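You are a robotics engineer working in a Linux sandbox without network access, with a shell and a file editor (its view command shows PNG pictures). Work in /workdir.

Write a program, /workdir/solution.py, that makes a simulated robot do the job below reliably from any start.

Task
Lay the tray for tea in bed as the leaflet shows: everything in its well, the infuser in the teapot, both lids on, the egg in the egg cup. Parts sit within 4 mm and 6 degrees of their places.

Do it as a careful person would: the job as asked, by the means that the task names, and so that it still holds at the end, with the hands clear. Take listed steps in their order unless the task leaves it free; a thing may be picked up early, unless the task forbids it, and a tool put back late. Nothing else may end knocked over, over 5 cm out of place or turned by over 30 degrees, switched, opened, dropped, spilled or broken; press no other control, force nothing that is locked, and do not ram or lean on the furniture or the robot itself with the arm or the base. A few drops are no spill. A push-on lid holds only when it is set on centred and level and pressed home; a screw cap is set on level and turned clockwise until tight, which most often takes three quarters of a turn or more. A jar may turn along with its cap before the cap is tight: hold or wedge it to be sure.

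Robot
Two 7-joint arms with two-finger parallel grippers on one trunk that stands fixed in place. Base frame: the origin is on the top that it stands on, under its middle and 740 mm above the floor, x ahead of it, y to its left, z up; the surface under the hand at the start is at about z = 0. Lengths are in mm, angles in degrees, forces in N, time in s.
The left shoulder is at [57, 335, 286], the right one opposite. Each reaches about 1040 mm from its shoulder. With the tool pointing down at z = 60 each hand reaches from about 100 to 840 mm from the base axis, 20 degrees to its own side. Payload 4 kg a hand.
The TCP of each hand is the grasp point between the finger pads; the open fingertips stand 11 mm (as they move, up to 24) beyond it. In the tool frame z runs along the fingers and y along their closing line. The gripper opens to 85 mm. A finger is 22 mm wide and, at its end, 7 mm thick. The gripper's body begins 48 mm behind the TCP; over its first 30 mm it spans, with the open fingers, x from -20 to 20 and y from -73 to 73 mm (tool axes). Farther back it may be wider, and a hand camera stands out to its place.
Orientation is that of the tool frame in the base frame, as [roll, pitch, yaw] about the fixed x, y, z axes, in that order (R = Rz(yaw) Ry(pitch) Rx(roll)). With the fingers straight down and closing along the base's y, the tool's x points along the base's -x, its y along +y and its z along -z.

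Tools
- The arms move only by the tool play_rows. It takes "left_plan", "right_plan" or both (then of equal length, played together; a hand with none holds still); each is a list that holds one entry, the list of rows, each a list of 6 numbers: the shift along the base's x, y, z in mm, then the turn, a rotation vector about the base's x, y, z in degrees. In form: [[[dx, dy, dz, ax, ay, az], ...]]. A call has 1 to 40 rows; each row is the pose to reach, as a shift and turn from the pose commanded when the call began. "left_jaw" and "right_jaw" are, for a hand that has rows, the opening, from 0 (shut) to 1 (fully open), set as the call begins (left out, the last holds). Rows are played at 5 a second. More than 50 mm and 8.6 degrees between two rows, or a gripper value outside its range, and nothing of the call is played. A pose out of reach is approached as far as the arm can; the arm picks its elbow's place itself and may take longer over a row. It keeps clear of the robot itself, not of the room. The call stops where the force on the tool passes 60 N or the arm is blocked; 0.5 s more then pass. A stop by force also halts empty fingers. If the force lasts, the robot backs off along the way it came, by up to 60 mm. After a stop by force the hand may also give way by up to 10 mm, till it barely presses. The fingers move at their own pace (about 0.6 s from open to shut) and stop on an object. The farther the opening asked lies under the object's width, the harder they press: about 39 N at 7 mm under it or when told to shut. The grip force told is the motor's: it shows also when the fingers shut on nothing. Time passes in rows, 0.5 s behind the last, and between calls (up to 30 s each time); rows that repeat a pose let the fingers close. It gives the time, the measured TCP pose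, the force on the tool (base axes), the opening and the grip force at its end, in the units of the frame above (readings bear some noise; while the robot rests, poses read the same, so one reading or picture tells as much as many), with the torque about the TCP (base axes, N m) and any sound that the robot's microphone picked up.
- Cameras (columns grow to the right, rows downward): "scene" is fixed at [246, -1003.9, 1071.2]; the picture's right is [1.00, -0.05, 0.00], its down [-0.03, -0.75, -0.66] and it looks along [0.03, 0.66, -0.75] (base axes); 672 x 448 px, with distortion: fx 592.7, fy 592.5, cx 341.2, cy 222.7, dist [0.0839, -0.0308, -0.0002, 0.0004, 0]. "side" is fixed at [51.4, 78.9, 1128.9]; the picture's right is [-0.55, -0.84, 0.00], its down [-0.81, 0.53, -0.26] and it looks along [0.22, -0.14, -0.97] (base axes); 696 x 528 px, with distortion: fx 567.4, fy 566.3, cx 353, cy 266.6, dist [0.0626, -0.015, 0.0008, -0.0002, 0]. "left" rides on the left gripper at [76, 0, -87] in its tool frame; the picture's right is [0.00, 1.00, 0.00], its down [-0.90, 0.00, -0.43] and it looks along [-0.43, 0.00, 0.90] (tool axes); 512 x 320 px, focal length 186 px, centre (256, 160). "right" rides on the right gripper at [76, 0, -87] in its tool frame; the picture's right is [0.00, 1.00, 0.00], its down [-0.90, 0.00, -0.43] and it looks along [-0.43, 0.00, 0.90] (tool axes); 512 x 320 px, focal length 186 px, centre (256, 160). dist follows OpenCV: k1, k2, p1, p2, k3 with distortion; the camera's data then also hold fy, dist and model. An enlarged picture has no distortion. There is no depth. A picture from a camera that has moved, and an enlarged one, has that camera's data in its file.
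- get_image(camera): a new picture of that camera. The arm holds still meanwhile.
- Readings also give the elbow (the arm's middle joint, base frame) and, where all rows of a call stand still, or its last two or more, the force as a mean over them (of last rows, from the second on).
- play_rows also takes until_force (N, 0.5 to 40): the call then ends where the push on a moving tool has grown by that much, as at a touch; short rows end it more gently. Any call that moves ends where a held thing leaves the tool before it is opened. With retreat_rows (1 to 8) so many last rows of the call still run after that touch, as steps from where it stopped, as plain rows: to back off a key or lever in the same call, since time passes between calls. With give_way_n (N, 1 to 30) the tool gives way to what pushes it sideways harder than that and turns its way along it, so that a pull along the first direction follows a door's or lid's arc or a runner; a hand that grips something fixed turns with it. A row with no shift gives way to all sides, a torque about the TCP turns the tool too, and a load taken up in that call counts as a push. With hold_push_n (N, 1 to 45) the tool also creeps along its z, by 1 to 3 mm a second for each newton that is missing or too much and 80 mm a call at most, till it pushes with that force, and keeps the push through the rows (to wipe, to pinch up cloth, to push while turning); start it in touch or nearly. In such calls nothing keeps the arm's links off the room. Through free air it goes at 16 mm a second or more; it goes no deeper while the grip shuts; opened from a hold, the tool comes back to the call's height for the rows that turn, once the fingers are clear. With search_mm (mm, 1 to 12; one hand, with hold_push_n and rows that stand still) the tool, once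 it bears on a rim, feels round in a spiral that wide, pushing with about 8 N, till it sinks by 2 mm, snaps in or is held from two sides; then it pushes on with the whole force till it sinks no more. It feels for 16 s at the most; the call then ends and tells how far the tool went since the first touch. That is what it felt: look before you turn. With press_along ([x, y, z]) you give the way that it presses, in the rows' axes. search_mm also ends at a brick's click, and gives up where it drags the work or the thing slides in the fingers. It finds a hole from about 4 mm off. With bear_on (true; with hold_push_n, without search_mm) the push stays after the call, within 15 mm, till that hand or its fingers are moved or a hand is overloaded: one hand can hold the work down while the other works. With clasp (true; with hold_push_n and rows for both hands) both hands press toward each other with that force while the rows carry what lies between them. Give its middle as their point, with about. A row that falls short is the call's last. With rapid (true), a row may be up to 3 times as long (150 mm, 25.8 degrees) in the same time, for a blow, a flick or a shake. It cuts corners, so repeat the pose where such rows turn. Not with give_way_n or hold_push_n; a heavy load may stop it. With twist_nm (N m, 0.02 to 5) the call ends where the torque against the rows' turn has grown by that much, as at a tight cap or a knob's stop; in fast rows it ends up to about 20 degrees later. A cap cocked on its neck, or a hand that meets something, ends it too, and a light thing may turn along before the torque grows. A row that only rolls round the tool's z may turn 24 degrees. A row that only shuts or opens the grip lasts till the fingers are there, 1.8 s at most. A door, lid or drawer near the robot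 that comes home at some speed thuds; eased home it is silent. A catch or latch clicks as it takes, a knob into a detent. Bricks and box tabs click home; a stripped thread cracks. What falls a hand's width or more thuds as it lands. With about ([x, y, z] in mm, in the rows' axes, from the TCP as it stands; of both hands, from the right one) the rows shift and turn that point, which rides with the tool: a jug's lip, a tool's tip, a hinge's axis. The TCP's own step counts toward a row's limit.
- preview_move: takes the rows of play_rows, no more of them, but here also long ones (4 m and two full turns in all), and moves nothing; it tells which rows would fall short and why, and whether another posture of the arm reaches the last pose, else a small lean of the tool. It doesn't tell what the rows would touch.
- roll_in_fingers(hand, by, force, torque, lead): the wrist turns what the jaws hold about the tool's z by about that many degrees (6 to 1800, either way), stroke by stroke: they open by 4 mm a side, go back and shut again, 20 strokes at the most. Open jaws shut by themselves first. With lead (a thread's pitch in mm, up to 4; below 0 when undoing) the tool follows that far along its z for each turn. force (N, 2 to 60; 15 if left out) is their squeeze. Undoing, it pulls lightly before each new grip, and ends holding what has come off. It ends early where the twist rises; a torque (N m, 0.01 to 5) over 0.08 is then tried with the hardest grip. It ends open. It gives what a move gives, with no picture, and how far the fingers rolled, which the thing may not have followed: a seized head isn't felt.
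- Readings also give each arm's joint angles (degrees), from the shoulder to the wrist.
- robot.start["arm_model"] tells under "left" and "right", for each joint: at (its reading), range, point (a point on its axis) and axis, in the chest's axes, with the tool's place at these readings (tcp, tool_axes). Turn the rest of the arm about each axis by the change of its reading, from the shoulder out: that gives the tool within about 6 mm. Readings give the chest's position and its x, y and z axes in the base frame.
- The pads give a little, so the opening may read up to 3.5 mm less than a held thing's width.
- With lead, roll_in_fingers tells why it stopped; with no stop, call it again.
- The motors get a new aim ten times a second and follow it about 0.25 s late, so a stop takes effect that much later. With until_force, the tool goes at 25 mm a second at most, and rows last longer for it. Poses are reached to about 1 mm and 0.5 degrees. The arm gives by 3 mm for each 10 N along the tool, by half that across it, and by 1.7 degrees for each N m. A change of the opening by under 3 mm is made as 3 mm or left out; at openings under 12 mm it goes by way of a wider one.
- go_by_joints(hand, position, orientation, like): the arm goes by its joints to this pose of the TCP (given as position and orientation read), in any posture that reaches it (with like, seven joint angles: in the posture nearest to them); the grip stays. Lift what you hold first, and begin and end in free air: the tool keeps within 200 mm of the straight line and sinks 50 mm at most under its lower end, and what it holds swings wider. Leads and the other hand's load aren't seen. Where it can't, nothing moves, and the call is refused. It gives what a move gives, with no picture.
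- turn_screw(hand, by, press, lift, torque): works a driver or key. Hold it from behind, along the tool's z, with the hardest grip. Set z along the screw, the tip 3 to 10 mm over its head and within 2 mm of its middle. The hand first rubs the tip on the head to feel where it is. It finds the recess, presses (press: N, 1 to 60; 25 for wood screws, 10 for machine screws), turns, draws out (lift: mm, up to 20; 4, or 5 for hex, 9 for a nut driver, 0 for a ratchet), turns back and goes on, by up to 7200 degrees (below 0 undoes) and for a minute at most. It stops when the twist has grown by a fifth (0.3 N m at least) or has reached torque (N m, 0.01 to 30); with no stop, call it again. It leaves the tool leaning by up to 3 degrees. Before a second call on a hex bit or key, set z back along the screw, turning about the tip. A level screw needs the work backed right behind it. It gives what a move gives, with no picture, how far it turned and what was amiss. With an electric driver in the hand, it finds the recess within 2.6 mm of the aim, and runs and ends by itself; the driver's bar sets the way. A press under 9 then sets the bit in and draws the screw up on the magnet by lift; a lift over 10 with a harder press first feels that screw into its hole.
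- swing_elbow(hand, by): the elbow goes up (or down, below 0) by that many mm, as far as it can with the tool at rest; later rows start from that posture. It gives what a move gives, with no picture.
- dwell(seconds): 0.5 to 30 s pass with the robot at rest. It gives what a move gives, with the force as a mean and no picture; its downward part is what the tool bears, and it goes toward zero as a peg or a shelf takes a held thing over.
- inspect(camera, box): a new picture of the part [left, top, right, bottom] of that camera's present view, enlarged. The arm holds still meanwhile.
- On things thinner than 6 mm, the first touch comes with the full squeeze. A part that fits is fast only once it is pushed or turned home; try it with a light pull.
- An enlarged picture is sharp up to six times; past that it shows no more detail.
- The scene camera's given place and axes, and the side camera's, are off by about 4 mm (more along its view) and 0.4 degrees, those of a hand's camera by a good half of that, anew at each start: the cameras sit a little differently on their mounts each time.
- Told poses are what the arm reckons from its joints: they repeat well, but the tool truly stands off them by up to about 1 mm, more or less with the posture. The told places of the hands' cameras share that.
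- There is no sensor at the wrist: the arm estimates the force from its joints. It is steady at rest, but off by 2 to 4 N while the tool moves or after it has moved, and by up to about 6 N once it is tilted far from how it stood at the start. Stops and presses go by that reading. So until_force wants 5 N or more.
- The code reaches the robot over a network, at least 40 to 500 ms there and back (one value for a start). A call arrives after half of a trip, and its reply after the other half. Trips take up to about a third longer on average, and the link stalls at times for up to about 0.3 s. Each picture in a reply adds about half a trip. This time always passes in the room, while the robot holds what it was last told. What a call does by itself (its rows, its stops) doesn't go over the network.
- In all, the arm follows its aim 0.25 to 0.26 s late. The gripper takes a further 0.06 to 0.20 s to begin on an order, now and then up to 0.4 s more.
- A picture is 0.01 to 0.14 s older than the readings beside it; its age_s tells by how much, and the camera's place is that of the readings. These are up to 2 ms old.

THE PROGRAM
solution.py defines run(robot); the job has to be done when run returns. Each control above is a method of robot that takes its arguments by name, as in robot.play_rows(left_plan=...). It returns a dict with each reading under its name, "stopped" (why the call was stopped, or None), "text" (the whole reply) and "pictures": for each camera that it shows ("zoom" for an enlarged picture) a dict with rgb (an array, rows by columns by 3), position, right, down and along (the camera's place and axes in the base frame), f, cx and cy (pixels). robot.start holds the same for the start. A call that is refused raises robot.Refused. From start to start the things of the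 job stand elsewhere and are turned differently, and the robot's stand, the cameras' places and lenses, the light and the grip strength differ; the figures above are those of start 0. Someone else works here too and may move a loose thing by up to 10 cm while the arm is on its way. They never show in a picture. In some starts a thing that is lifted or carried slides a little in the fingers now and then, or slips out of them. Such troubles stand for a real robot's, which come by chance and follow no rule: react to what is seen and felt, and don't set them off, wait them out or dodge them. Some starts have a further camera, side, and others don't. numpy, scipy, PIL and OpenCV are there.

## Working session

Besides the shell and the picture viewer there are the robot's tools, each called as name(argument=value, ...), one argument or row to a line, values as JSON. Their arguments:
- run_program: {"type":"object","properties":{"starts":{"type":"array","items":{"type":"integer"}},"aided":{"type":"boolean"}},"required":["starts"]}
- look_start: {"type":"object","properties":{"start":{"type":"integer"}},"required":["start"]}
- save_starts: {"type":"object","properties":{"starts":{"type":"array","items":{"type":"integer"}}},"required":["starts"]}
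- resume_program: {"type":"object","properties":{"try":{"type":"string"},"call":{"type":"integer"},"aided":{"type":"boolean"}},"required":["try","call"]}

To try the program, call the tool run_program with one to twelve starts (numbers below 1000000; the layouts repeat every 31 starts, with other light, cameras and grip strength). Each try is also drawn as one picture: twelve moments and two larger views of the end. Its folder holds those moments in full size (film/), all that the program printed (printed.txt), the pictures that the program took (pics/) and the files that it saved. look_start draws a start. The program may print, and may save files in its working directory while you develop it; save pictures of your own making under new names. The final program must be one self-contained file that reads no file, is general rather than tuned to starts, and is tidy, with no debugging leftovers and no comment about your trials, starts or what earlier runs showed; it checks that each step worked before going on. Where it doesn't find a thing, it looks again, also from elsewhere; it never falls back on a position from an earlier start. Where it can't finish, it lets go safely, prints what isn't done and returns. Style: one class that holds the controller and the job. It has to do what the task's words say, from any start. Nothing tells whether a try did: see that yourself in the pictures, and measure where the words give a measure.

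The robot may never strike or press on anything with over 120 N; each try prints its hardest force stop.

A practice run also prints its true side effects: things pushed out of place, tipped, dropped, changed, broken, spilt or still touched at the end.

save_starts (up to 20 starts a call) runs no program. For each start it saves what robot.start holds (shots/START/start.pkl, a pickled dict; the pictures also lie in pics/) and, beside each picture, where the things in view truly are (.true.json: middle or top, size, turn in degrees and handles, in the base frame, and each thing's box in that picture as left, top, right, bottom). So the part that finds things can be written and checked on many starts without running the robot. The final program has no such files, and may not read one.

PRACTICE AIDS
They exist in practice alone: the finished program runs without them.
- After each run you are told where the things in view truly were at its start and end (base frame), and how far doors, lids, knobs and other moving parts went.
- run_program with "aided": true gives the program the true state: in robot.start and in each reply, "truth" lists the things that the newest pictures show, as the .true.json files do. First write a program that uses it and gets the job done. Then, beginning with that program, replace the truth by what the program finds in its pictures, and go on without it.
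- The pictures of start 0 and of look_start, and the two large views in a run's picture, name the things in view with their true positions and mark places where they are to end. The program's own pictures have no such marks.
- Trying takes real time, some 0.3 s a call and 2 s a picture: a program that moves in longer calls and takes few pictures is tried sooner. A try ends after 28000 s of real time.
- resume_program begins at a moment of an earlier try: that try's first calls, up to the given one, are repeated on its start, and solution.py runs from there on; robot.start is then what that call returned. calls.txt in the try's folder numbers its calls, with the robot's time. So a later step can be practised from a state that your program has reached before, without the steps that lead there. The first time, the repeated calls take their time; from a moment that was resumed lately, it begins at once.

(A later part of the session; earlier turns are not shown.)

```bash
cd /workdir && cat src/c_shapes.py src/d_things.py
```

```text
# ------------------------------------------------------------------ shapes

CELL, RIM = 0.25, 30


def shape(profile=(), tubes=(), boxes=(), holes=(), wires=()):
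    """A solid: a turned profile (r, z) with tubes (x, y, z, r), or boxes with round holes.

    The profile runs from the axis out along the foot, up the outside and back
    to the axis. Wires are further edges, as lines through points.
    """
    solid = Record(profile=np.array(profile, float), boxes=boxes, holes=holes, field=None)
    runs = [spaced(tube, 2.5) for tube in tubes]
    solid.balls = np.vstack(runs + [np.empty((0, 4))])
    solid.runs = np.vstack([unit(np.gradient(run[:, :3], axis=0)) for run in runs] + [np.empty((0, 3))])
    lines = [spaced(wire, 5) for wire in wires]
    solid.wires = np.vstack([np.c_[line, unit(np.gradient(line, axis=0))] for line in lines]
                            + [np.empty((0, 6))])
    if len(profile):
        radius, height = solid.profile.max(axis=0)
        corners = np.array([(-radius, -radius, 0), (radius, radius, height)])
        mask = np.zeros((int((radius + RIM) / CELL), int((height + 2 * RIM) / CELL)), np.uint8)
        cv2.fillPoly(mask, [np.int32((solid.profile + (0, RIM))[:, ::-1] / CELL + 0.5)], 1)
        outside, inside = (cv2.distanceTransform(part, cv2.DIST_L2, cv2.DIST_MASK_PRECISE)
                           for part in (1 - mask, mask))
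        solid.field = (outside - inside + mask) * CELL
        sides = unit(np.diff(solid.profile, axis=0))
        solid.normals = np.c_[sides[:, 1], -sides[:, 0]]
        solid.creases = np.sum(sides[:-1] * sides[1:], axis=1) < np.cos(np.radians(38))
        solid.skin = np.vstack([solid.balls] + [
            np.c_[circle(0, 0, z, r, int(r / 2) + 2), np.zeros(int(r / 2) + 2)]
            for r, z in spaced(solid.profile[:solid.profile[:, 1].argmax() + 1], 10)])
        solid.rings = np.array([(vertex, angle) for vertex, (r, _) in enumerate(solid.profile[1:-1])
                                for angle in np.linspace(0, 360, int(2 * r) + 6, endpoint=False)])
    else:
        corners = np.vstack([to_base(pose, np.array(list(product(*zip(-half, half))))) for pose, half in boxes])
    solid.low, solid.high = corners.min(axis=0), corners.max(axis=0)
    solid.middle = (solid.low + solid.high) / 2
    solid.size = max([norm(solid.high - solid.middle), *(norm(solid.balls[:, :3] - solid.middle) + solid.balls[:, 3])])
    return solid


def box(low, high, pose=np.eye(4)):
    low, high = np.array(low, float), np.array(high, float)
    return pose @ frame((low + high) / 2), (high - low) / 2


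def circle(x, y, z, radius, count=145):
    return (x, y, z) + radius * heading(np.linspace(0, 360, count))


def core_distance(solid, points):
    """How far points in its own frame lie outside a solid, tubes aside."""
    if solid.field is not None:
        cells = np.stack([np.hypot(points[..., 0], points[..., 1]), points[..., 2] + RIM], axis=-1) / CELL
        held = np.clip(cells, 0, np.array(solid.field.shape) - 1)
        near = solid.field[tuple(np.moveaxis(np.int32(held + 0.5), -1, 0))]
        return np.where(near > 0, np.hypot(near, norm(cells - held) * CELL), near)
    beyond = np.array([np.abs(to_own(pose, points)) - half for pose, half in solid.boxes])
    near = np.min(norm(np.maximum(beyond, 0)) + np.minimum(beyond.max(axis=-1), 0), axis=0)
    for x, y, floor, radius in solid.holes:
        near = np.maximum(near, np.minimum(radius - norm(points[..., :2] - (x, y)), points[..., 2] - floor))
    return near


def distance(solid, pose, balls):
    """How far each ball lies from a solid at a pose; only roughly where that is far."""
    points = to_own(pose, balls[:, :3])
    result = norm(points - solid.middle) - solid.size - balls[:, 3]
    near = result < 40
    if near.any():
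        own = np.c_[points[near], balls[near, 3]]
        result[near] = core_distance(solid, own[:, :3]) - own[:, 3]
        if len(solid.balls):
            result[near] = np.minimum(result[near], gap(own, solid.balls))
    return result


def behind_balls(points, eye, balls):
    """Which points the balls hide from the eye."""
    rays, offsets = unit(points - eye), balls[:, :3] - eye
    along = rays @ offsets.T
    miss = np.sum(offsets ** 2, axis=1) - along ** 2 - balls[:, 3] ** 2
    entry = along - np.sqrt(np.maximum(-miss, 0))
    return np.any((miss < 0) & (along > 0) & (entry < norm(points - eye)[:, None]), axis=1)


def behind(solid, points, eye, margin):
    """Which points the solid, grown by a margin, hides from the eye (all in its frame)."""
    hidden = behind_balls(points, eye, solid.balls + (0, 0, 0, margin))
    rays = unit(eye - points) + 1e-9
    grown = max(margin, 0)
    walls = (np.array([solid.low - grown, solid.high + grown])[:, None] - points) / rays
    enter = np.maximum(walls.min(axis=0).max(axis=1), 0)
    leave = np.minimum(walls.max(axis=0).min(axis=1), norm(eye - points))
    through = (leave > enter) & ~hidden
    if through.any():
        steps = enter[through, None] + (leave - enter)[through, None] * np.linspace(0.01, 1, 36) ** 1.3
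        samples = points[through, None] + steps[..., None] * rays[through, None]
        hidden[through] = core_distance(solid, samples).min(axis=1) < margin
    return hidden


def turned_outline(solid, eye):
    """Points and directions along the rims and the silhouette of a turned profile."""
    vertex, outward = np.int32(solid.rings[:, 0]), heading(solid.rings[:, 1])
    r, z = solid.profile[vertex + 1].T
    sight = np.c_[outward @ eye - r, eye[2] - z]
    before, after = (np.sum(sight * solid.normals[vertex + side], axis=1) > 0 for side in (0, 1))
    rings = np.c_[outward * r[:, None] + UP * z[:, None], np.cross(UP, outward)]
    lines = [rings[(before != after) | (before & solid.creases[vertex])]]
    for start, end, normal in zip(solid.profile, solid.profile[1:], solid.normals):
        level, reach = normal @ (start - (0, eye[2])), normal[0] * norm(eye[:2])
        count = round(norm(end - start) / 3)
        if abs(level) < abs(reach) and count:
            r, z = (start + np.outer((np.arange(count) + 0.5) / count, end - start)).T
            for outward in heading(azimuth(eye) + np.degrees(np.arccos(level / reach)) * np.array([-1, 1])):
                direction = normal[0] * UP - normal[1] * outward
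                lines.append(np.c_[np.outer(r, outward) + np.outer(z, UP), np.tile(direction, (count, 1))])
    return np.vstack(lines)


def outline(solid, eye, part):
    """The edges of a solid that show from the eye, as rows of point and direction.

    The part is "body", "tubes" or "all". Everything is in the solid's frame.
    """
    lines = [solid.wires]
    if part != "tubes" and solid.field is not None:
        lines.append(turned_outline(solid, eye))
    if part != "body":
        aside = unit(np.cross(solid.runs, solid.balls[:, :3] - eye)) * solid.balls[:, 3:]
        lines += [np.c_[solid.balls[:, :3] + side * aside, solid.runs] for side in (-1, 1)]
    lines = np.vstack(lines)
    return lines[~behind(solid, lines[:, :3], eye, -0.45)]


# ------------------------------------------------------------------ things

WELL_FLOOR, DECK = 6.5, 14.0
WELLS = {"teapot": (-62, 46, 47.5), "milk jug": (68, 66, 27.5), "sugar pot": (135, 62, 30.5),
         "cup": (88, -52, 43.5), "egg cup": (-30, -66, 22.5), "timer": (-115, -66, 17.5)}


def lid(radius):
    return shape([(0, 0), (21.5, 0), (23, 1.5), (23, 7), (radius, 7), (radius, 9.3), (radius - .7, 10), (7, 15),
                  (7, 19.5), (10, 22), (10, 29), (8.5, 31), (0, 31)])


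SHAPES = {
    "teapot": shape(
        [(0, 0), (44, 0), (46, 2), (46, 12), (51, 21), (56, 33), (56, 52), (52.6, 62), (35.6, 84), (35.2, 87),
         (33.6, 92), (30, 92), (31, 83), (48, 61), (52, 52), (52, 33), (42, 12), (42, 4), (0, 4)],
        [[(49, 0, 69, 5), (75, 0, 75, 5), (86, 0, 66, 5), (87.5, 0, 47, 4.7), (82, 0, 38, 4.5), (57, 0, 30.5, 4.5)],
         [(-55, 0, 37, 10.3), (-71, 0, 46, 8.6), (-74.6, 0, 54, 8), (-79, 0, 74, 6.4), (-89.5, 0, 85.5, 5.5)]]),
    "infuser": shape([(0, 0), (24, 0), (27.4, 3.2), (27.4, 52), (34, 52), (34, 55), (25.4, 55), (25.4, 2), (0, 2)]),
    "teapot lid": lid(34),
    "sugar pot": shape([(0, 0), (27.5, 0), (29, 2), (29, 50), (25.5, 50), (25.5, 4), (0, 4)]),
    "milk jug": shape(
        [(0, 0), (25, 0), (26, 1), (26, 34), (22, 55.5), (24, 67), (22.7, 68), (21.3, 67), (19.5, 55), (23, 34), (23, 4),
         (0, 4)],
        [[(0, 22, 56, 3.2), (0, 39, 56.5, 3.2), (0, 44, 51.5, 3.2), (0, 44, 32, 3.2), (0, 40, 26, 3.2), (0, 26, 21, 3.2)],
         [(0, -22, 59, 2), (0, -26.5, 64.5, 4)]]),
    "sugar lid": lid(29),
    "timer": shape([(0, 0), (15, 0), (16, 1), (16, 8), (1, 8), (1, 70), (16, 70), (16, 77), (15, 78), (0, 78)],
                   [[(*12.8 * heading(post)[:2], z, 2.1) for z in (9, 69)] for post in (0, 120, 240)]),
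    "egg cup": shape([(0, 0), (19, 0), (21, 2), (21, 8.8), (13, 11.3), (12.6, 16.4), (23, 28), (25.4, 45), (22.6, 45),
                      (20.5, 30), (12, 22.5), (0, 20)]),
    "egg": shape([(21.2 * np.sin(a) * (1 + .1 * np.cos(a)), 28.5 - 28.5 * np.cos(a)) for a in np.linspace(0, np.pi, 19)]),
    "cup": shape(
        [(0, 0), (40, 0), (42, 2), (42, 68), (38.4, 68), (38.4, 5), (0, 5)],
        [[(0, 42, 56, 4), (0, 60, 56, 4), (0, 65.7, 51, 4), (0, 65.7, 27, 4), (0, 60.5, 20, 3.6), (0, 42, 16, 3.6)]]),
    "egg ring": shape([(0, 0), (20, 0), (20, 13), (19, 14), (16, 14), (16, .5), (0, .5)]),
    "tray": shape(
        boxes=[box((-180, -120, 0), (180, 120, DECK)), box((-180, -120, 0), (-172, 120, 36)),
               box((172, -120, 0), (180, 120, 36)), box((-180, -120, 0), (180, -112, 30)),
               box((-180, 112, 0), (180, 120, 30))],
        holes=[(x, y, WELL_FLOOR, r) for x, y, r in WELLS.values()],
        wires=[circle(x, y, z, r) for x, y, r in WELLS.values() for z in (WELL_FLOOR, DECK)]
        + [[(-165, y, 30), (165, y, 30)] for y in (-120, -112, 112, 120)]
        + [[(x, -110, 36), (x, 110, 36)] for x in (-180, -172, 172, 180)]),
    "leaflet": shape(
        boxes=[box((-210, 0, 0), (210, 5, 301), frame((0, -97, 5), turn(X * -30.7))),
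               box((-210, -96, 0), (210, 97, 5)), box((-200, 30, 0), (200, 97, 205))],
        wires=[[(-210, -97, 5), (210, -97, 5)], [(-210, 57, 264), (210, 57, 264)],
               [(-210, -97, 5), (-210, 57, 264)], [(210, -97, 5), (210, 57, 264)]]),
}


def part(host, seat, sink, hold, colour, rim, period=0, mark=None, leans=30, offset=0, squeeze=0):
    """What the job needs to know of a part.

    host, seat: what it goes on or in, and its place in that thing's frame.
    sink: how deep it goes into its seat.
    hold: the height of the grasp on it, its width there, how far the fingertips
        reach past that point, and the opening that the fingers come with.
    colour: its chroma (see there), and the spread of that.
    rim: the height and radius of its plainest round edge.
    period: the turn after which it looks the same again; 0 if it is round.
    mark: the side from which its turn shows best.
    leans: how far the fingers may lean from its axis.
    offset: how far from its axis it is held, if it is pinched by its wall.
    squeeze: the opening to ask for when holding it.
    """
    return Record(host=host, seat=np.array(seat, float), sink=sink, height=hold[0], width=hold[1], depth=hold[2],
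                  opening=hold[3], colour=np.array(colour), rim=rim, period=period, mark=mark, leans=leans,
                  offset=offset, squeeze=squeeze)


def well(name):
    return "tray", (*WELLS[name][:2], 6), DECK - 6


WHITE = (-.18, .44, 0), (.06, .10, .7)
PARTS = {  # in the leaflet's order
    "teapot": part(*well("teapot"), (89, 70, 4.5, 85), ((-.49, .29, -.9), (.10, .15, .7)), (92, 32), 360, leans=20),
    "infuser": part("teapot", (0, 0, 40), 52, (53.5, 67, 4.5, 85), ((-.20, .50, -.2), (.08, .13, 1)), (55, 34)),
    "teapot lid": part("infuser", (0, 0, 48), 7, (26, 20, 6, 44), ((-.38, .38, .1), (.07, .10, .5)), (10, 34)),
    "sugar pot": part(*well("sugar pot"), (41, 57, 10, 80), WHITE, (50, 27.5), 360, mark=-90, leans=40),
    "milk jug": part(*well("milk jug"), (65, 47.5, 9, 72), WHITE, (68, 22.5), 360, mark=90),
    "sugar lid": part("sugar pot", (0, 0, 43), 7, (26, 20, 6, 44), WHITE, (10, 29)),
    "timer": part(*well("timer"), (74, 31.5, 8, 56), ((.60, .39, -.9), (.22, .15, .6)), (78, 16), 120),
    "egg cup": part(*well("egg cup"), (41, 51, 9, 74), ((-.55, .87, -1.1), (.18, .15, .7)), (45, 24), leans=40),
    "egg": part("egg cup", (0, 0, 20), 25, (26, 41, 4.5, 62), ((.13, .09, -.3), (.08, .08, .3)), (27, 21.5),
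                leans=40, squeeze=38),
    "cup": part(*well("cup"), (57, 6, 11, 30), ((.13, -.74, -.6), (.12, .35, .6)), (68, 40.5), 360, mark=90,
                offset=40.2),
}
LOOKS = {**PARTS, "egg ring": Record(colour=np.array(WHITE), rim=(14, 18), period=0)}
TABLE_SIZE, TABLE_COLOUR = np.array([800, 1200]), np.array([(.08, .27, -.9), (.09, .13, .6)])


def middle_of(name, pose):
    return to_base(pose, SHAPES[name].middle)


def lies(pose):
    return tilt(pose) > 50


def holds(name, pose, rim):
    """The ways to hold a part as it stands or lies, each as (side, lean, offset)."""
    spec = PARTS[name]
    leans = range(-spec.leans, spec.leans + 1, 10) if rim is None else [0]
    if lies(pose):
        leans = [sign * lean for sign in (-1, 1) for lean in (35, 45, 55, 65, 75, 90, 105)]
    return list(product(range(0, 360, 15), leans, {spec.offset, -spec.offset}))


def grip_for(name, pose, hold, rim):
    """The tool's pose, in a part's frame, for one of its holds.

    If a rim at some height surrounds the part, the fingers stand upright and end just above it.
    """
    spec, (side, lean, offset) = PARTS[name], hold
    if rim is not None and not lies(pose):
        tool = frame(to_base(pose, UP * spec.height), tool_rotation(side))
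        return inverse(pose) @ at_height(tool, rim + 0.8 + fingertip(spec.width))
    rotation = tool_rotation(side + lies(pose) * azimuth(pose[2, :3]), lean)
    return frame(UP * spec.height + rotation @ (0, offset, spec.depth - fingertip(spec.width)), rotation)


def foot(name, pose):
    """The height of a part's lowest point."""
    balls = placed(pose, SHAPES[name].skin)
    return np.min(balls[:, 2] - balls[:, 3])


def on_level(name, pose, z):
    return shifted(pose, UP * (z - foot(name, pose)))


def support(name, pose, others):
    """The height at which a part's foot, lowered from above, comes to rest on the others."""
    levels, skin = np.arange(3, 125, 3), placed(on_level(name, pose, 0), SHAPES[name].skin)
    balls = (skin + np.outer(levels, (0, 0, 1, 0))[:, None]).reshape(-1, 4)
    depth = np.min([distance(solid, at, balls) for solid, at in others], axis=0).reshape(len(levels), -1).min(axis=1)
    return max(levels[depth < -2] + 4, default=4)


def finger_room(name, grip):
    """How far the open hand keeps from a part, and the shut one from its handle and spout."""
    spec, solid = PARTS[name], SHAPES[name]
    room = distance(solid, np.eye(4), placed(grip, hand_balls(spec.opening))).min()
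    if spec.period == 360 and len(solid.balls):
        room = min(room, gap(placed(grip, hand_balls(spec.width)), solid.balls).min())
    return room
```

```bash
cd /workdir && cat src/e_vision.py src/f_finding.py
```

```text
# ------------------------------------------------------------------ vision

TAPS = 24


def project(view, points):
    """Where points show in a view, in pixels from the first pixel's centre, and how deep."""
    own = to_own(view.camera, points)
    depth = np.maximum(own[..., 2], 1.0)
    return view.f * own[..., :2] / depth[..., None] + view.centre, depth


def in_picture(view, pixels, border=2):
    return np.all((pixels >= border) & (pixels <= np.array(view.image.shape[1::-1]) - 1 - border), axis=-1)


def sample(image, pixels):
    """The image at these pixels, an array of any shape with two columns."""
    flat = np.float32(pixels).reshape(-1, pixels.shape[-2], 2)
    rows = [cv2.remap(image, flat[first:first + 30000], None, cv2.INTER_LINEAR, borderMode=cv2.BORDER_REPLICATE)
            for first in range(0, len(flat), 30000)]
    return np.concatenate(rows).reshape(pixels.shape[:-1] + image.shape[2:])


def unhidden(view, points, others):
    """Which points neither the robot nor another thing hides in a view."""
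    eye = view.camera[:3, 3]
    free = in_picture(view, project(view, points)[0]) & ~behind_balls(points, eye, view.robot)
    for solid, pose in others:
        if free.any():
            own, own_eye = to_own(pose, points[free]), to_own(pose, eye)
            if behind_balls(own, own_eye, np.r_[solid.middle, solid.size][None]).any():
                free[free] = ~behind(solid, own, own_eye, 0.8)
    return free


def edges_near(solid, pose, view, others, reach, part):
    """The edges that a view shows across the outline of a solid, up to reach to each side.

    For each point of the outline: the strength and place of the edges on its
    normal, and how far it moves along that normal with a step of the pose.
    """
    eye = view.camera[:3, 3]
    lines = outline(solid, to_own(pose, eye), part)
    points, directions = to_base(pose, lines[:, :3]), lines[:, 3:] @ pose[:3, :3].T
    across = np.cross(directions, unit(points - eye))
    keep = unhidden(view, points, others) & (norm(across) > 0.2)
    if not keep.any():
        return None
    points, directions, across = points[keep], directions[keep], unit(across[keep])
    pixels, depth = project(view, points)
    normal = project(view, points + across)[0] - pixels
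    tangent = unit(project(view, points + directions)[0] - pixels)
    pitch = np.median(depth) / view.f
    offsets = np.linspace(-reach, reach, 2 * TAPS + 1)
    strip = sample(view.image, pixels[:, None, None] + normal[:, None, None] * offsets[:, None]
                   + tangent[:, None, None] * np.arange(-2, 3)[:, None, None] * max(0.9, 0.5 / pitch))
    blur = max(0.7 * pitch * TAPS / reach, 0.8)
    level = norm(gaussian_filter1d(strip.mean(axis=1), 2 * blur, axis=1, mode="nearest")) + 25
    slope = norm(gaussian_filter1d(strip.mean(axis=1), blur, axis=1, order=1, mode="nearest")) * blur * 2.5
    skew = norm(gaussian_filter1d(strip[:, 3:].mean(axis=1) - strip[:, :2].mean(axis=1), blur, axis=1, mode="nearest"))
    contrast = np.maximum(slope - 0.4 * skew, 0) / level
    left, mid, right = slope[:, :-2], slope[:, 1:-1], slope[:, 2:]
    peak = (mid > left) & (mid >= right)
    strength = np.pad(peak * contrast[:, 1:-1] / (contrast[:, 1:-1] + 0.05), ((0, 0), (1, 1)))
    fraction = np.pad(peak * (right - left) / np.maximum(4 * mid - 2 * left - 2 * right, 1e-6), ((0, 0), (1, 1)))
    lever = np.radians(np.cross(points - to_base(pose, solid.middle), across))
    return Record(strength=strength, place=offsets + fraction * reach / TAPS, motion=np.c_[across, lever],
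                  pitch=np.full(len(points), pitch), points=points)


def gather(solid, pose, views, others, reach, part="all"):
    found = [edges for view in views if (edges := edges_near(solid, pose, view, others, reach, part))]
    return Record(**{key: np.concatenate([vars(edges)[key] for edges in found])
                     for key in vars(found[0])}) if found else None


def nearest_edges(edges, step, slack):
    """For each point of the outline after a step: how well its best edge backs it, and where that lies."""
    miss = (edges.place - (edges.motion @ step)[:, None]) / np.hypot(slack, 0.6 * edges.pitch)[:, None]
    backing = edges.strength * np.exp(-0.5 * miss ** 2)
    best = np.arange(len(miss)), backing.argmax(axis=1)
    return backing[best], edges.place[best]


def best_step(edges, reach, spread, origin):
    """Searches, by ever narrower draws, for the step that lays the outline on the most edges."""
    random = np.random.default_rng(0)
    width = reach / 14 + 0.5 * np.median(edges.pitch)
    offsets = np.linspace(-reach, reach, 2 * TAPS + 1)
    backing = np.zeros((len(edges.place), 2 * TAPS + 3), np.float32)
    for lag in range(-8, 9):
        spill = np.roll(np.pad(edges.strength, ((0, 0), (9, 9))), lag, axis=1)[:, 8:-8]
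        backing = np.maximum(backing, spill * np.exp(-0.5 * (lag * (offsets[1] - offsets[0]) / width) ** 2))
    backing[:, [0, -1]] = 0
    rows = random.permutation(len(backing))[:400]
    motion = edges.motion[rows]
    stiffness = motion.T @ motion / len(rows)
    mean, cover = np.zeros(6), np.linalg.inv(np.diag(spread ** -2.0) + stiffness * (3.5 / reach) ** 2)
    for count in (1500, 600, 400, 400, 300, 300):
        steps = np.vstack([mean, mean + random.standard_normal((count, 6)) @ np.linalg.cholesky(cover).T])
        taps = np.int32(np.clip(steps @ motion.T * TAPS / reach + TAPS + 1.5, 0, 2 * TAPS + 2))
        score = backing[rows, taps].mean(axis=1) - 0.004 * np.sum(((steps - origin) / spread) ** 2, axis=1)
        elite = steps[np.argsort(-score)[:24]]
        mean = elite[0]
        cover = (elite - mean).T @ (elite - mean) / len(elite) + 0.05 * cover
    return mean


def fit(solid, guess, views, others, reach, spread, part="all"):
    """Lays the outline of a solid on the edges in the views, starting from a guess.

    It looks reach mm to each side; spread is how far the guess may be off along
    and about each axis. The result holds the pose, the score (0 to 1: how much
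    of the outline is backed by edges) and the weight of the evidence.
    """
    pose, spread, searching = guess, np.array(spread, float), True
    for _ in range(6):
        edges = gather(solid, pose, views, others, reach, part)
        if edges is None or len(edges.place) < 15:
            return Record(pose=guess, score=0.0, count=0, weight=np.zeros((6, 6)))
        about = to_base(pose, solid.middle)
        origin = step_between(pose, guess, about)
        step = best_step(edges, reach, spread, origin) if searching else np.zeros(6)
        for slack in np.array([1, .7, .5, .5]) * (reach / 10 if searching else 0.3):
            backing, place = nearest_edges(edges, step, slack)
            trust = backing / (0.15 + 0.3 * edges.pitch) ** 2 * min(1, 25 / len(place))
            weight = (edges.motion.T * trust) @ edges.motion
            step = np.linalg.solve(weight + np.diag(spread ** -2.0),
                                   edges.motion.T @ (trust * place) + origin / spread ** 2)
        pose = nudged(pose, step, about)
        if not searching:
            break
        finest = 1.2 + 2 * edges.pitch.max()
        searching, reach = reach > 1.5 * finest, max(reach / 2.2, finest)
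    return Record(pose=pose, score=nearest_edges(edges, step, 0.3)[0].mean(), count=len(place), weight=weight)


# ----------------------------------------------------------------- finding

WHOLE_TOP = (-100, -800, 780, 680)
LOOSE, SNUG = (5, 5, 4, 10, 10, 6), (1.5, 1.5, 1, 1, 1, 2)
SEEN, PLAIN = 0.33, 0.42


def chroma(view, colours):
    """Log red/green, log blue/green and log green, against the tray's in the same camera."""
    return np.log(colours + 4) @ np.float32([[1, 0, 0], [-1, -1, 1], [0, 1, 0]]) - np.float32(view.balance)


def likeness(chromas, colour):
    return np.exp(-0.25 * np.sum(((chromas - colour[0]) / colour[1]) ** 2, axis=-1))


def top_view(views, z, area, cell, others, measure):
    """The mean over the views of a measure, on the level plane at a height.

    Rows run along x and columns along y, over an area (x0, y0, x1, y1). Views
    from straight above count most; where none sees the plane, the mean is 0.
    """
    axes = [np.arange(area[axis], area[axis + 2], cell) for axis in (0, 1)]
    grid = np.stack(np.meshgrid(*axes, [z], indexing="ij"), axis=-1)[:, :, 0].astype(float)
    total, weights = 0, np.full(grid.shape[:2] + (1,), 0.02, np.float32)
    for view in views:
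        coarse = cv2.resize(grid, None, fx=cell / 12, fy=cell / 12)
        points = coarse.reshape(-1, 3)
        weight = unit(view.camera[:3, 3] - points)[:, 2] ** 6 * unhidden(view, points, others)
        weight = cv2.erode(np.float32(weight).reshape(coarse.shape[:2]), np.ones((3, 3)))
        weight = cv2.resize(weight, grid.shape[1::-1])[..., None]
        to_picture = np.array([[view.f, 0, view.centre[0]], [0, view.f, view.centre[1]], [0, 0, 1]]) \
            @ view.camera[:3, :3].T @ np.c_[Y * cell, X * cell, grid[0, 0] - view.camera[:3, 3]]
        picture = cv2.warpPerspective(view.image, to_picture, grid.shape[1::-1], borderMode=cv2.BORDER_REPLICATE,
                                      flags=cv2.INTER_LINEAR | cv2.WARP_INVERSE_MAP)
        total, weights = total + weight * measure(view, picture), weights + weight
    return np.float32(total / weights), grid


def edge_field(picture):
    """Edge strength times the cosine and sine of twice the edge's angle."""
    picture = cv2.GaussianBlur(picture, (0, 0), 0.6)
    along_x, along_y = (cv2.Sobel(picture, -1, *order) / 4 for order in ((0, 1), (1, 0)))
    field = np.stack([np.sum(along_x ** 2 - along_y ** 2, axis=2), np.sum(2 * along_x * along_y, axis=2)], axis=2)
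    size = np.sqrt(norm(field))
    return field / (size * (size + 0.08 * (norm(picture) + 25)) + 1e-6)[..., None]


def ring_response(field, radius, cell):
    """How well a circle about each cell lies on edges."""
    span = np.arange(-int(radius / cell) - 3, int(radius / cell) + 4) * cell
    x, y = np.meshgrid(span, span, indexing="ij")
    ring = np.exp(-0.5 * ((np.hypot(x, y) - radius) / 1.8) ** 2)
    angle = 2 * np.arctan2(y, x)
    return sum(cv2.filter2D(field[..., index], -1, np.float32(ring * wave(angle) / ring.sum()))
               for index, wave in enumerate((np.cos, np.sin)))


def find_tray(views):
    """The pose at which the tray's six wells lie best on round edges."""
    field, grid = top_view(views, DECK, WHOLE_TOP, 2, [], lambda view, picture: edge_field(picture))
    rings = [ring_response(field, radius, 2) for _, _, radius in WELLS.values()]
    best = []
    for yaw in np.arange(-180, 180, 2):
        shifts = np.int32(np.round(np.array(list(WELLS.values())) * (1, 1, 0) @ turn(UP * yaw).T / 2))
        score = sum(np.roll(ring, -shift[:2], axis=(0, 1)) for ring, shift in zip(rings, shifts))
        best.append((score.max(), yaw, grid.reshape(-1, 3)[score.argmax()]))
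    _, yaw, place = max(best, key=lambda entry: entry[0])
    return fit(SHAPES["tray"], standing(place * (1, 1, 0), yaw), views, [], 8, (4, 4, .5, .1, .1, 2))


def mount_errors(tray, views):
    """The errors of the hand cameras' mounts and of the tray's pose, from how the views disagree."""
    about, sights = to_base(tray, SHAPES["tray"].middle), []
    for view in views:
        seen = fit(SHAPES["tray"], tray, [view], [], 9, (8, 8, 12, 1.5, 1.5, 1.5))
        if seen.count > 250 and seen.score > 0.45:
            rotation = view.camera[:3, :3]
            lever = np.radians(np.cross(rotation.T, about - view.camera[:3, 3]).T)
            effect = np.block([[rotation, lever], [np.zeros((3, 3)), rotation]])
            noise = np.linalg.inv(seen.weight + 1e-3 * np.eye(6)) + (effect * np.repeat([.1, .002], 3)) @ effect.T
            model = np.hstack([np.eye(6)] + [-effect * (view.hand == hand) for hand in HANDS])
            sights.append((model, np.linalg.inv(noise), step_between(tray, seen.pose, about), view.hand))
    prior = np.diag(np.r_[20, 20, .3, .05, .05, 5, np.tile([2, 2, 4, .25, .25, .25], 2)] ** -2.0)
    expected = np.r_[step_between(tray, standing(tray[:3, 3] * (1, 1, 0), azimuth(tray[:, 0])), about), np.zeros(12)]
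    trust = np.ones(len(sights))
    for _ in range(5):
        errors = np.linalg.solve(prior + sum(t * m.T @ w @ m for t, (m, w, _, _) in zip(trust, sights)),
                                 prior @ expected + sum(t * m.T @ w @ s for t, (m, w, s, _) in zip(trust, sights)))
        trust = np.array([1 / (1 + (s - m @ errors) @ w @ (s - m @ errors) / 20) for m, w, s, _ in sights])
    return Record(tray=nudged(tray, errors[:6], about), hands=[hand for *_, hand in sights],
                  mounts={hand: frame(step[:3], turn(step[3:])) for hand, step in zip(HANDS, errors[6:].reshape(2, 6))})


def deck_chroma(tray, views):
    """The chroma that these views give the tray's bamboo."""
    points = np.array(list(product(range(-160, 161, 10), range(-100, 101, 10), [DECK])))
    points = to_base(tray, points[core_distance(SHAPES["tray"], points) < 0.5])
    colours = [sample(view.image, project(view, points)[0])[unhidden(view, points, [])] for view in views]
    return chroma(Record(balance=0), np.median(np.vstack(colours), axis=0))


def best_rectangle(inside, grid, size, yaws):
    """Where a rectangle is best filled by high values and bordered by low ones."""
    cell = grid[1, 0, 0] - grid[0, 0, 0]
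    span = np.arange(-int(norm(size) / 2 / cell) - 5, int(norm(size) / 2 / cell) + 6) * cell
    offsets = np.stack(np.meshgrid(span, span, [0], indexing="ij"), axis=-1)[:, :, 0]
    best = []
    for yaw in yaws:
        beyond = np.max(np.abs(offsets @ turn(UP * yaw))[..., :2] - size / 2, axis=-1)
        kernel = np.clip(-beyond / cell, -1, 1) * (np.abs(beyond) < 25)
        score = cv2.filter2D(inside, -1, np.float32(kernel), borderType=cv2.BORDER_CONSTANT)
        best.append((score.max(), yaw, grid.reshape(-1, 3)[score.argmax()]))
    _, yaw, place = max(best, key=lambda entry: entry[0])
    return standing(place, yaw)


def find_table_and_leaflet(tray, views):
    """The middle of the table's top, and the leaflet that faces the robot from behind the tray."""
    bare, grid = top_view(views, 0, WHOLE_TOP, 4, [], lambda view, picture: np.where(
        likeness(chroma(view, picture), TABLE_COLOUR) > 0.3, 1, -1)[..., None])
    table = best_rectangle(bare[..., 0], grid, TABLE_SIZE, [0])[:2, 3]
    beyond_tray = (grid[..., 0] > tray[0, 3] + 110) & np.all(np.abs(grid[..., :2] - table) < TABLE_SIZE / 2, axis=-1)
    guess = best_rectangle(-bare[..., 0] * beyond_tray, grid, np.array([420, 193]), range(-120, -59, 3))
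    return table, fit(SHAPES["leaflet"], guess, views, [], 20, (10, 10, .5, .1, .1, 3))


def colour_match(name, pose, views, others):
    """How well the pictures show a part's colour within its outline, from 0 to 1."""
    matches = [np.zeros(1)]
    for view in views:
        points = outline(SHAPES[name], to_own(pose, view.camera[:3, 3]), "body")[:, :3]
        points = to_base(pose, points + 0.2 * (points.mean(axis=0) - points))
        colours = sample(view.image, project(view, points)[0])[unhidden(view, points, others)]
        matches.append(likeness(chroma(view, colours), LOOKS[name].colour))
    return np.concatenate(matches).mean()


def turned_to_fit(name, pose, views, others):
    """The pose, turned about the part's axis till its handle or posts lie on edges."""
    def backing(yaw):
        edges = gather(SHAPES[name], pose @ standing((0, 0, 0), yaw), views, others, 6, "tubes")
        return 0 if edges is None else nearest_edges(edges, np.zeros(6), 1.3)[0].sum() / (len(edges.place) + 20)
    return pose @ standing((0, 0, 0), max(range(-LOOKS[name].period // 2, LOOKS[name].period // 2, 4), key=backing))


def measure(name, guess, views, others, reach=10, spread=LOOSE):
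    """Fits a part near a guess; its merit tells how well both outline and colour agree."""
    solid = SHAPES[name]
    seen = fit(solid, guess, views, others, reach, spread, "body")
    seen.colour = colour_match(name, seen.pose, views, others)
    seen.merit = seen.score * min(1, 0.2 + 1.6 * seen.colour)
    return seen


def strokes(strip):
    """What stands out of an unrolled strip at the size of a pen stroke."""
    return cv2.GaussianBlur(strip, (0, 0), 1.0) - cv2.GaussianBlur(strip, (0, 0), 3.5)


@lru_cache(maxsize=None)
def lettering():
    """The word on the sugar pot's wall, unrolled in half degrees and half millimetres."""
    strip = np.zeros((31, 720), np.float32)
    for letter, first, last in zip("SUGAR", (453, 482, 518, 555, 592), (479, 515, 553, 591, 629)):
        glyph = cv2.putText(np.zeros((120, 120), np.uint8), letter, (10, 100), cv2.FONT_HERSHEY_TRIPLEX, 3, 1, 6)
        x, y, width, height = cv2.boundingRect(glyph)
        strip[6:24, first:last] = cv2.resize(np.float32(glyph[y:y + height, x:x + width]), (last - first, 18),
                                             interpolation=cv2.INTER_AREA)
    return strokes(strip)


def read_label(pose, view, others):
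    """The sugar pot's pose, turned so that its word lies where a view shows it; and how well it does."""
    outward, word = heading(np.arange(0, 360, 0.5)), lettering()
    points = to_base(pose, 29.1 * outward + np.linspace(33, 18, 31)[:, None, None] * UP)
    sight = unit(to_own(pose, view.camera[:3, 3]) - 29 * outward - 25 * UP)
    shown = (np.sum(sight * outward, axis=1) > 0.2) & unhidden(view, points[15], others)
    ink = -strokes(np.log(sample(view.image, project(view, points)[0]).sum(axis=2) + 12)) * shown
    shifts = (np.arange(720) + np.arange(720)[:, None]) % 720
    power = np.sum(word ** 2, axis=0)
    match = (word.T @ ink)[np.arange(720), shifts].sum(axis=1) / np.sqrt(
        (shown[shifts] @ power + 0.1 * power.sum()) * (np.sum(ink ** 2, axis=0)[shifts] @ (power > 1e-4) + 0.2))
    return pose @ standing((0, 0, 0), match.argmax() / 2), match.max()


def with_turn(name, pose, views, others):
    """The pose of a part whose body is found, with its turn measured; and whether the views show that."""
    solid = SHAPES[name]
    if name == "sugar pot":
        turned, match = max((read_label(pose, view, others) for view in views), key=lambda reading: reading[1])
        return (turned, True) if match > 0.42 else (pose, False)
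    if name == "egg":
        if norm(views[0].camera[:3, 3] - views[-1].camera[:3, 3]) < 120:
            return pose, False
        flipped = nudged(pose, np.r_[0, 0, 0, 180 * pose[:3, 0]], middle_of(name, pose))
        seen = max((fit(solid, guess, views, others, 6, (3, 3, 3, 12, 12, 12)) for guess in (pose, flipped)),
                   key=lambda each: each.score)
        return seen.pose, seen.score > 0.55
    if not len(solid.balls):
        return pose, True
    for searching in (False, True):
        guess = turned_to_fit(name, pose, views, others) if searching else pose
        seen = fit(solid, guess, views, others, 6, (1, 1, 1, 2, 2, 5))
        edges = gather(solid, seen.pose, views, others, 3, "tubes")
        if edges and len(edges.place) > 15 and nearest_edges(edges, np.zeros(6), 0.5)[0].mean() > 0.4:
            return seen.pose, True
    return pose, False


def nearest_views(views, point, count=3):
    """The views that show a point most nearly from above."""
    showing = [view for view in views if in_picture(view, project(view, point)[0], 0)]
    return sorted(showing, key=lambda view: -unit(view.camera[:3, 3] - point)[2])[:count]


def sightings(name, views, area, others, lying):
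    """The likeliest places of a standing or lying part within an area, each fitted."""
    height, radius = LOOKS[name].rim
    maps, grid = top_view(views, (radius if lying else height) + 4, area, 2, others, lambda view, picture: np.dstack(
        [edge_field(picture), likeness(chroma(view, picture), LOOKS[name].colour)]))
    colour = cv2.blur(maps[..., 2], (int(0.7 * radius),) * 2)
    score = (ring_response(maps, radius, 2) + 0.1) * (0.1 + np.minimum(colour, 0.6))
    peaks = np.argwhere((score == maximum_filter(score, 15 if lying else 9)) & (score > 0.03))
    found = []
    for peak in sorted(map(tuple, peaks), key=lambda peak: -score[peak])[:3 if lying else 5]:
        near = nearest_views(views, grid[peak])
        if lying:
            guesses = [frame(grid[peak], turn(heading(side) * 90)) @ frame(-SHAPES[name].middle)
                       for side in range(0, 360, 45)]
        else:
            guesses = [frame(grid[peak] - UP * height)]
        rise = support(name, guesses[0], others) - 4
        if near and 6 < rise < 25:
            ray = near[0].camera[:3, 3] - grid[peak]
            guesses += [shifted(guess, ray * rise / ray[2]) for guess in guesses]
        leeway = (14, (7, 7, 4, 15, 15, 15)) if lying else (10, LOOSE)
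        found += [measure(name, guess, near, others, *leeway) for guess in guesses]
    return found


def overlap(name, pose, rival, rival_pose):
    """Whether two things would stand in each other."""
    if rival not in LOOKS:
        return distance(SHAPES[rival], rival_pose, np.r_[middle_of(name, pose), 0][None])[0] < 6
    return ({name, rival} != {"egg", "egg ring"} and norm((middle_of(name, pose) - middle_of(rival, rival_pose))[:2])
            < 0.7 * (LOOKS[name].rim[1] + LOOKS[rival].rim[1]))


def find_parts(names, views, area, known, refuted, tipped):
    """The poses of those parts that the views show, apart from each other and from the known things.

    Refuted are pairs of a name and a pose at which it proved not to be. The
    egg may also lie on its side; with tipped, any part may.
    """
    others = [(SHAPES[name], pose) for name, pose in known.items()]
    offers = [(seen, name) for name in names for lying in (False, True) if not lying or tipped or name == "egg"
              for seen in sightings(name, views, area, others, lying)
              if seen.merit > SEEN + 0.1 * (lying or name == "egg")]
    found = {}
    for seen, name in sorted(offers, key=lambda offer: -offer[0].merit):
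        if name not in found and not any(
                overlap(name, seen.pose, rival, pose) for rival, pose in {**known, **found}.items()) and not any(
                rival == name and norm((pose - seen.pose)[:3, 3]) < 5 and seen.merit < 0.5 for rival, pose in refuted):
            found[name] = seen.pose
    return found
```

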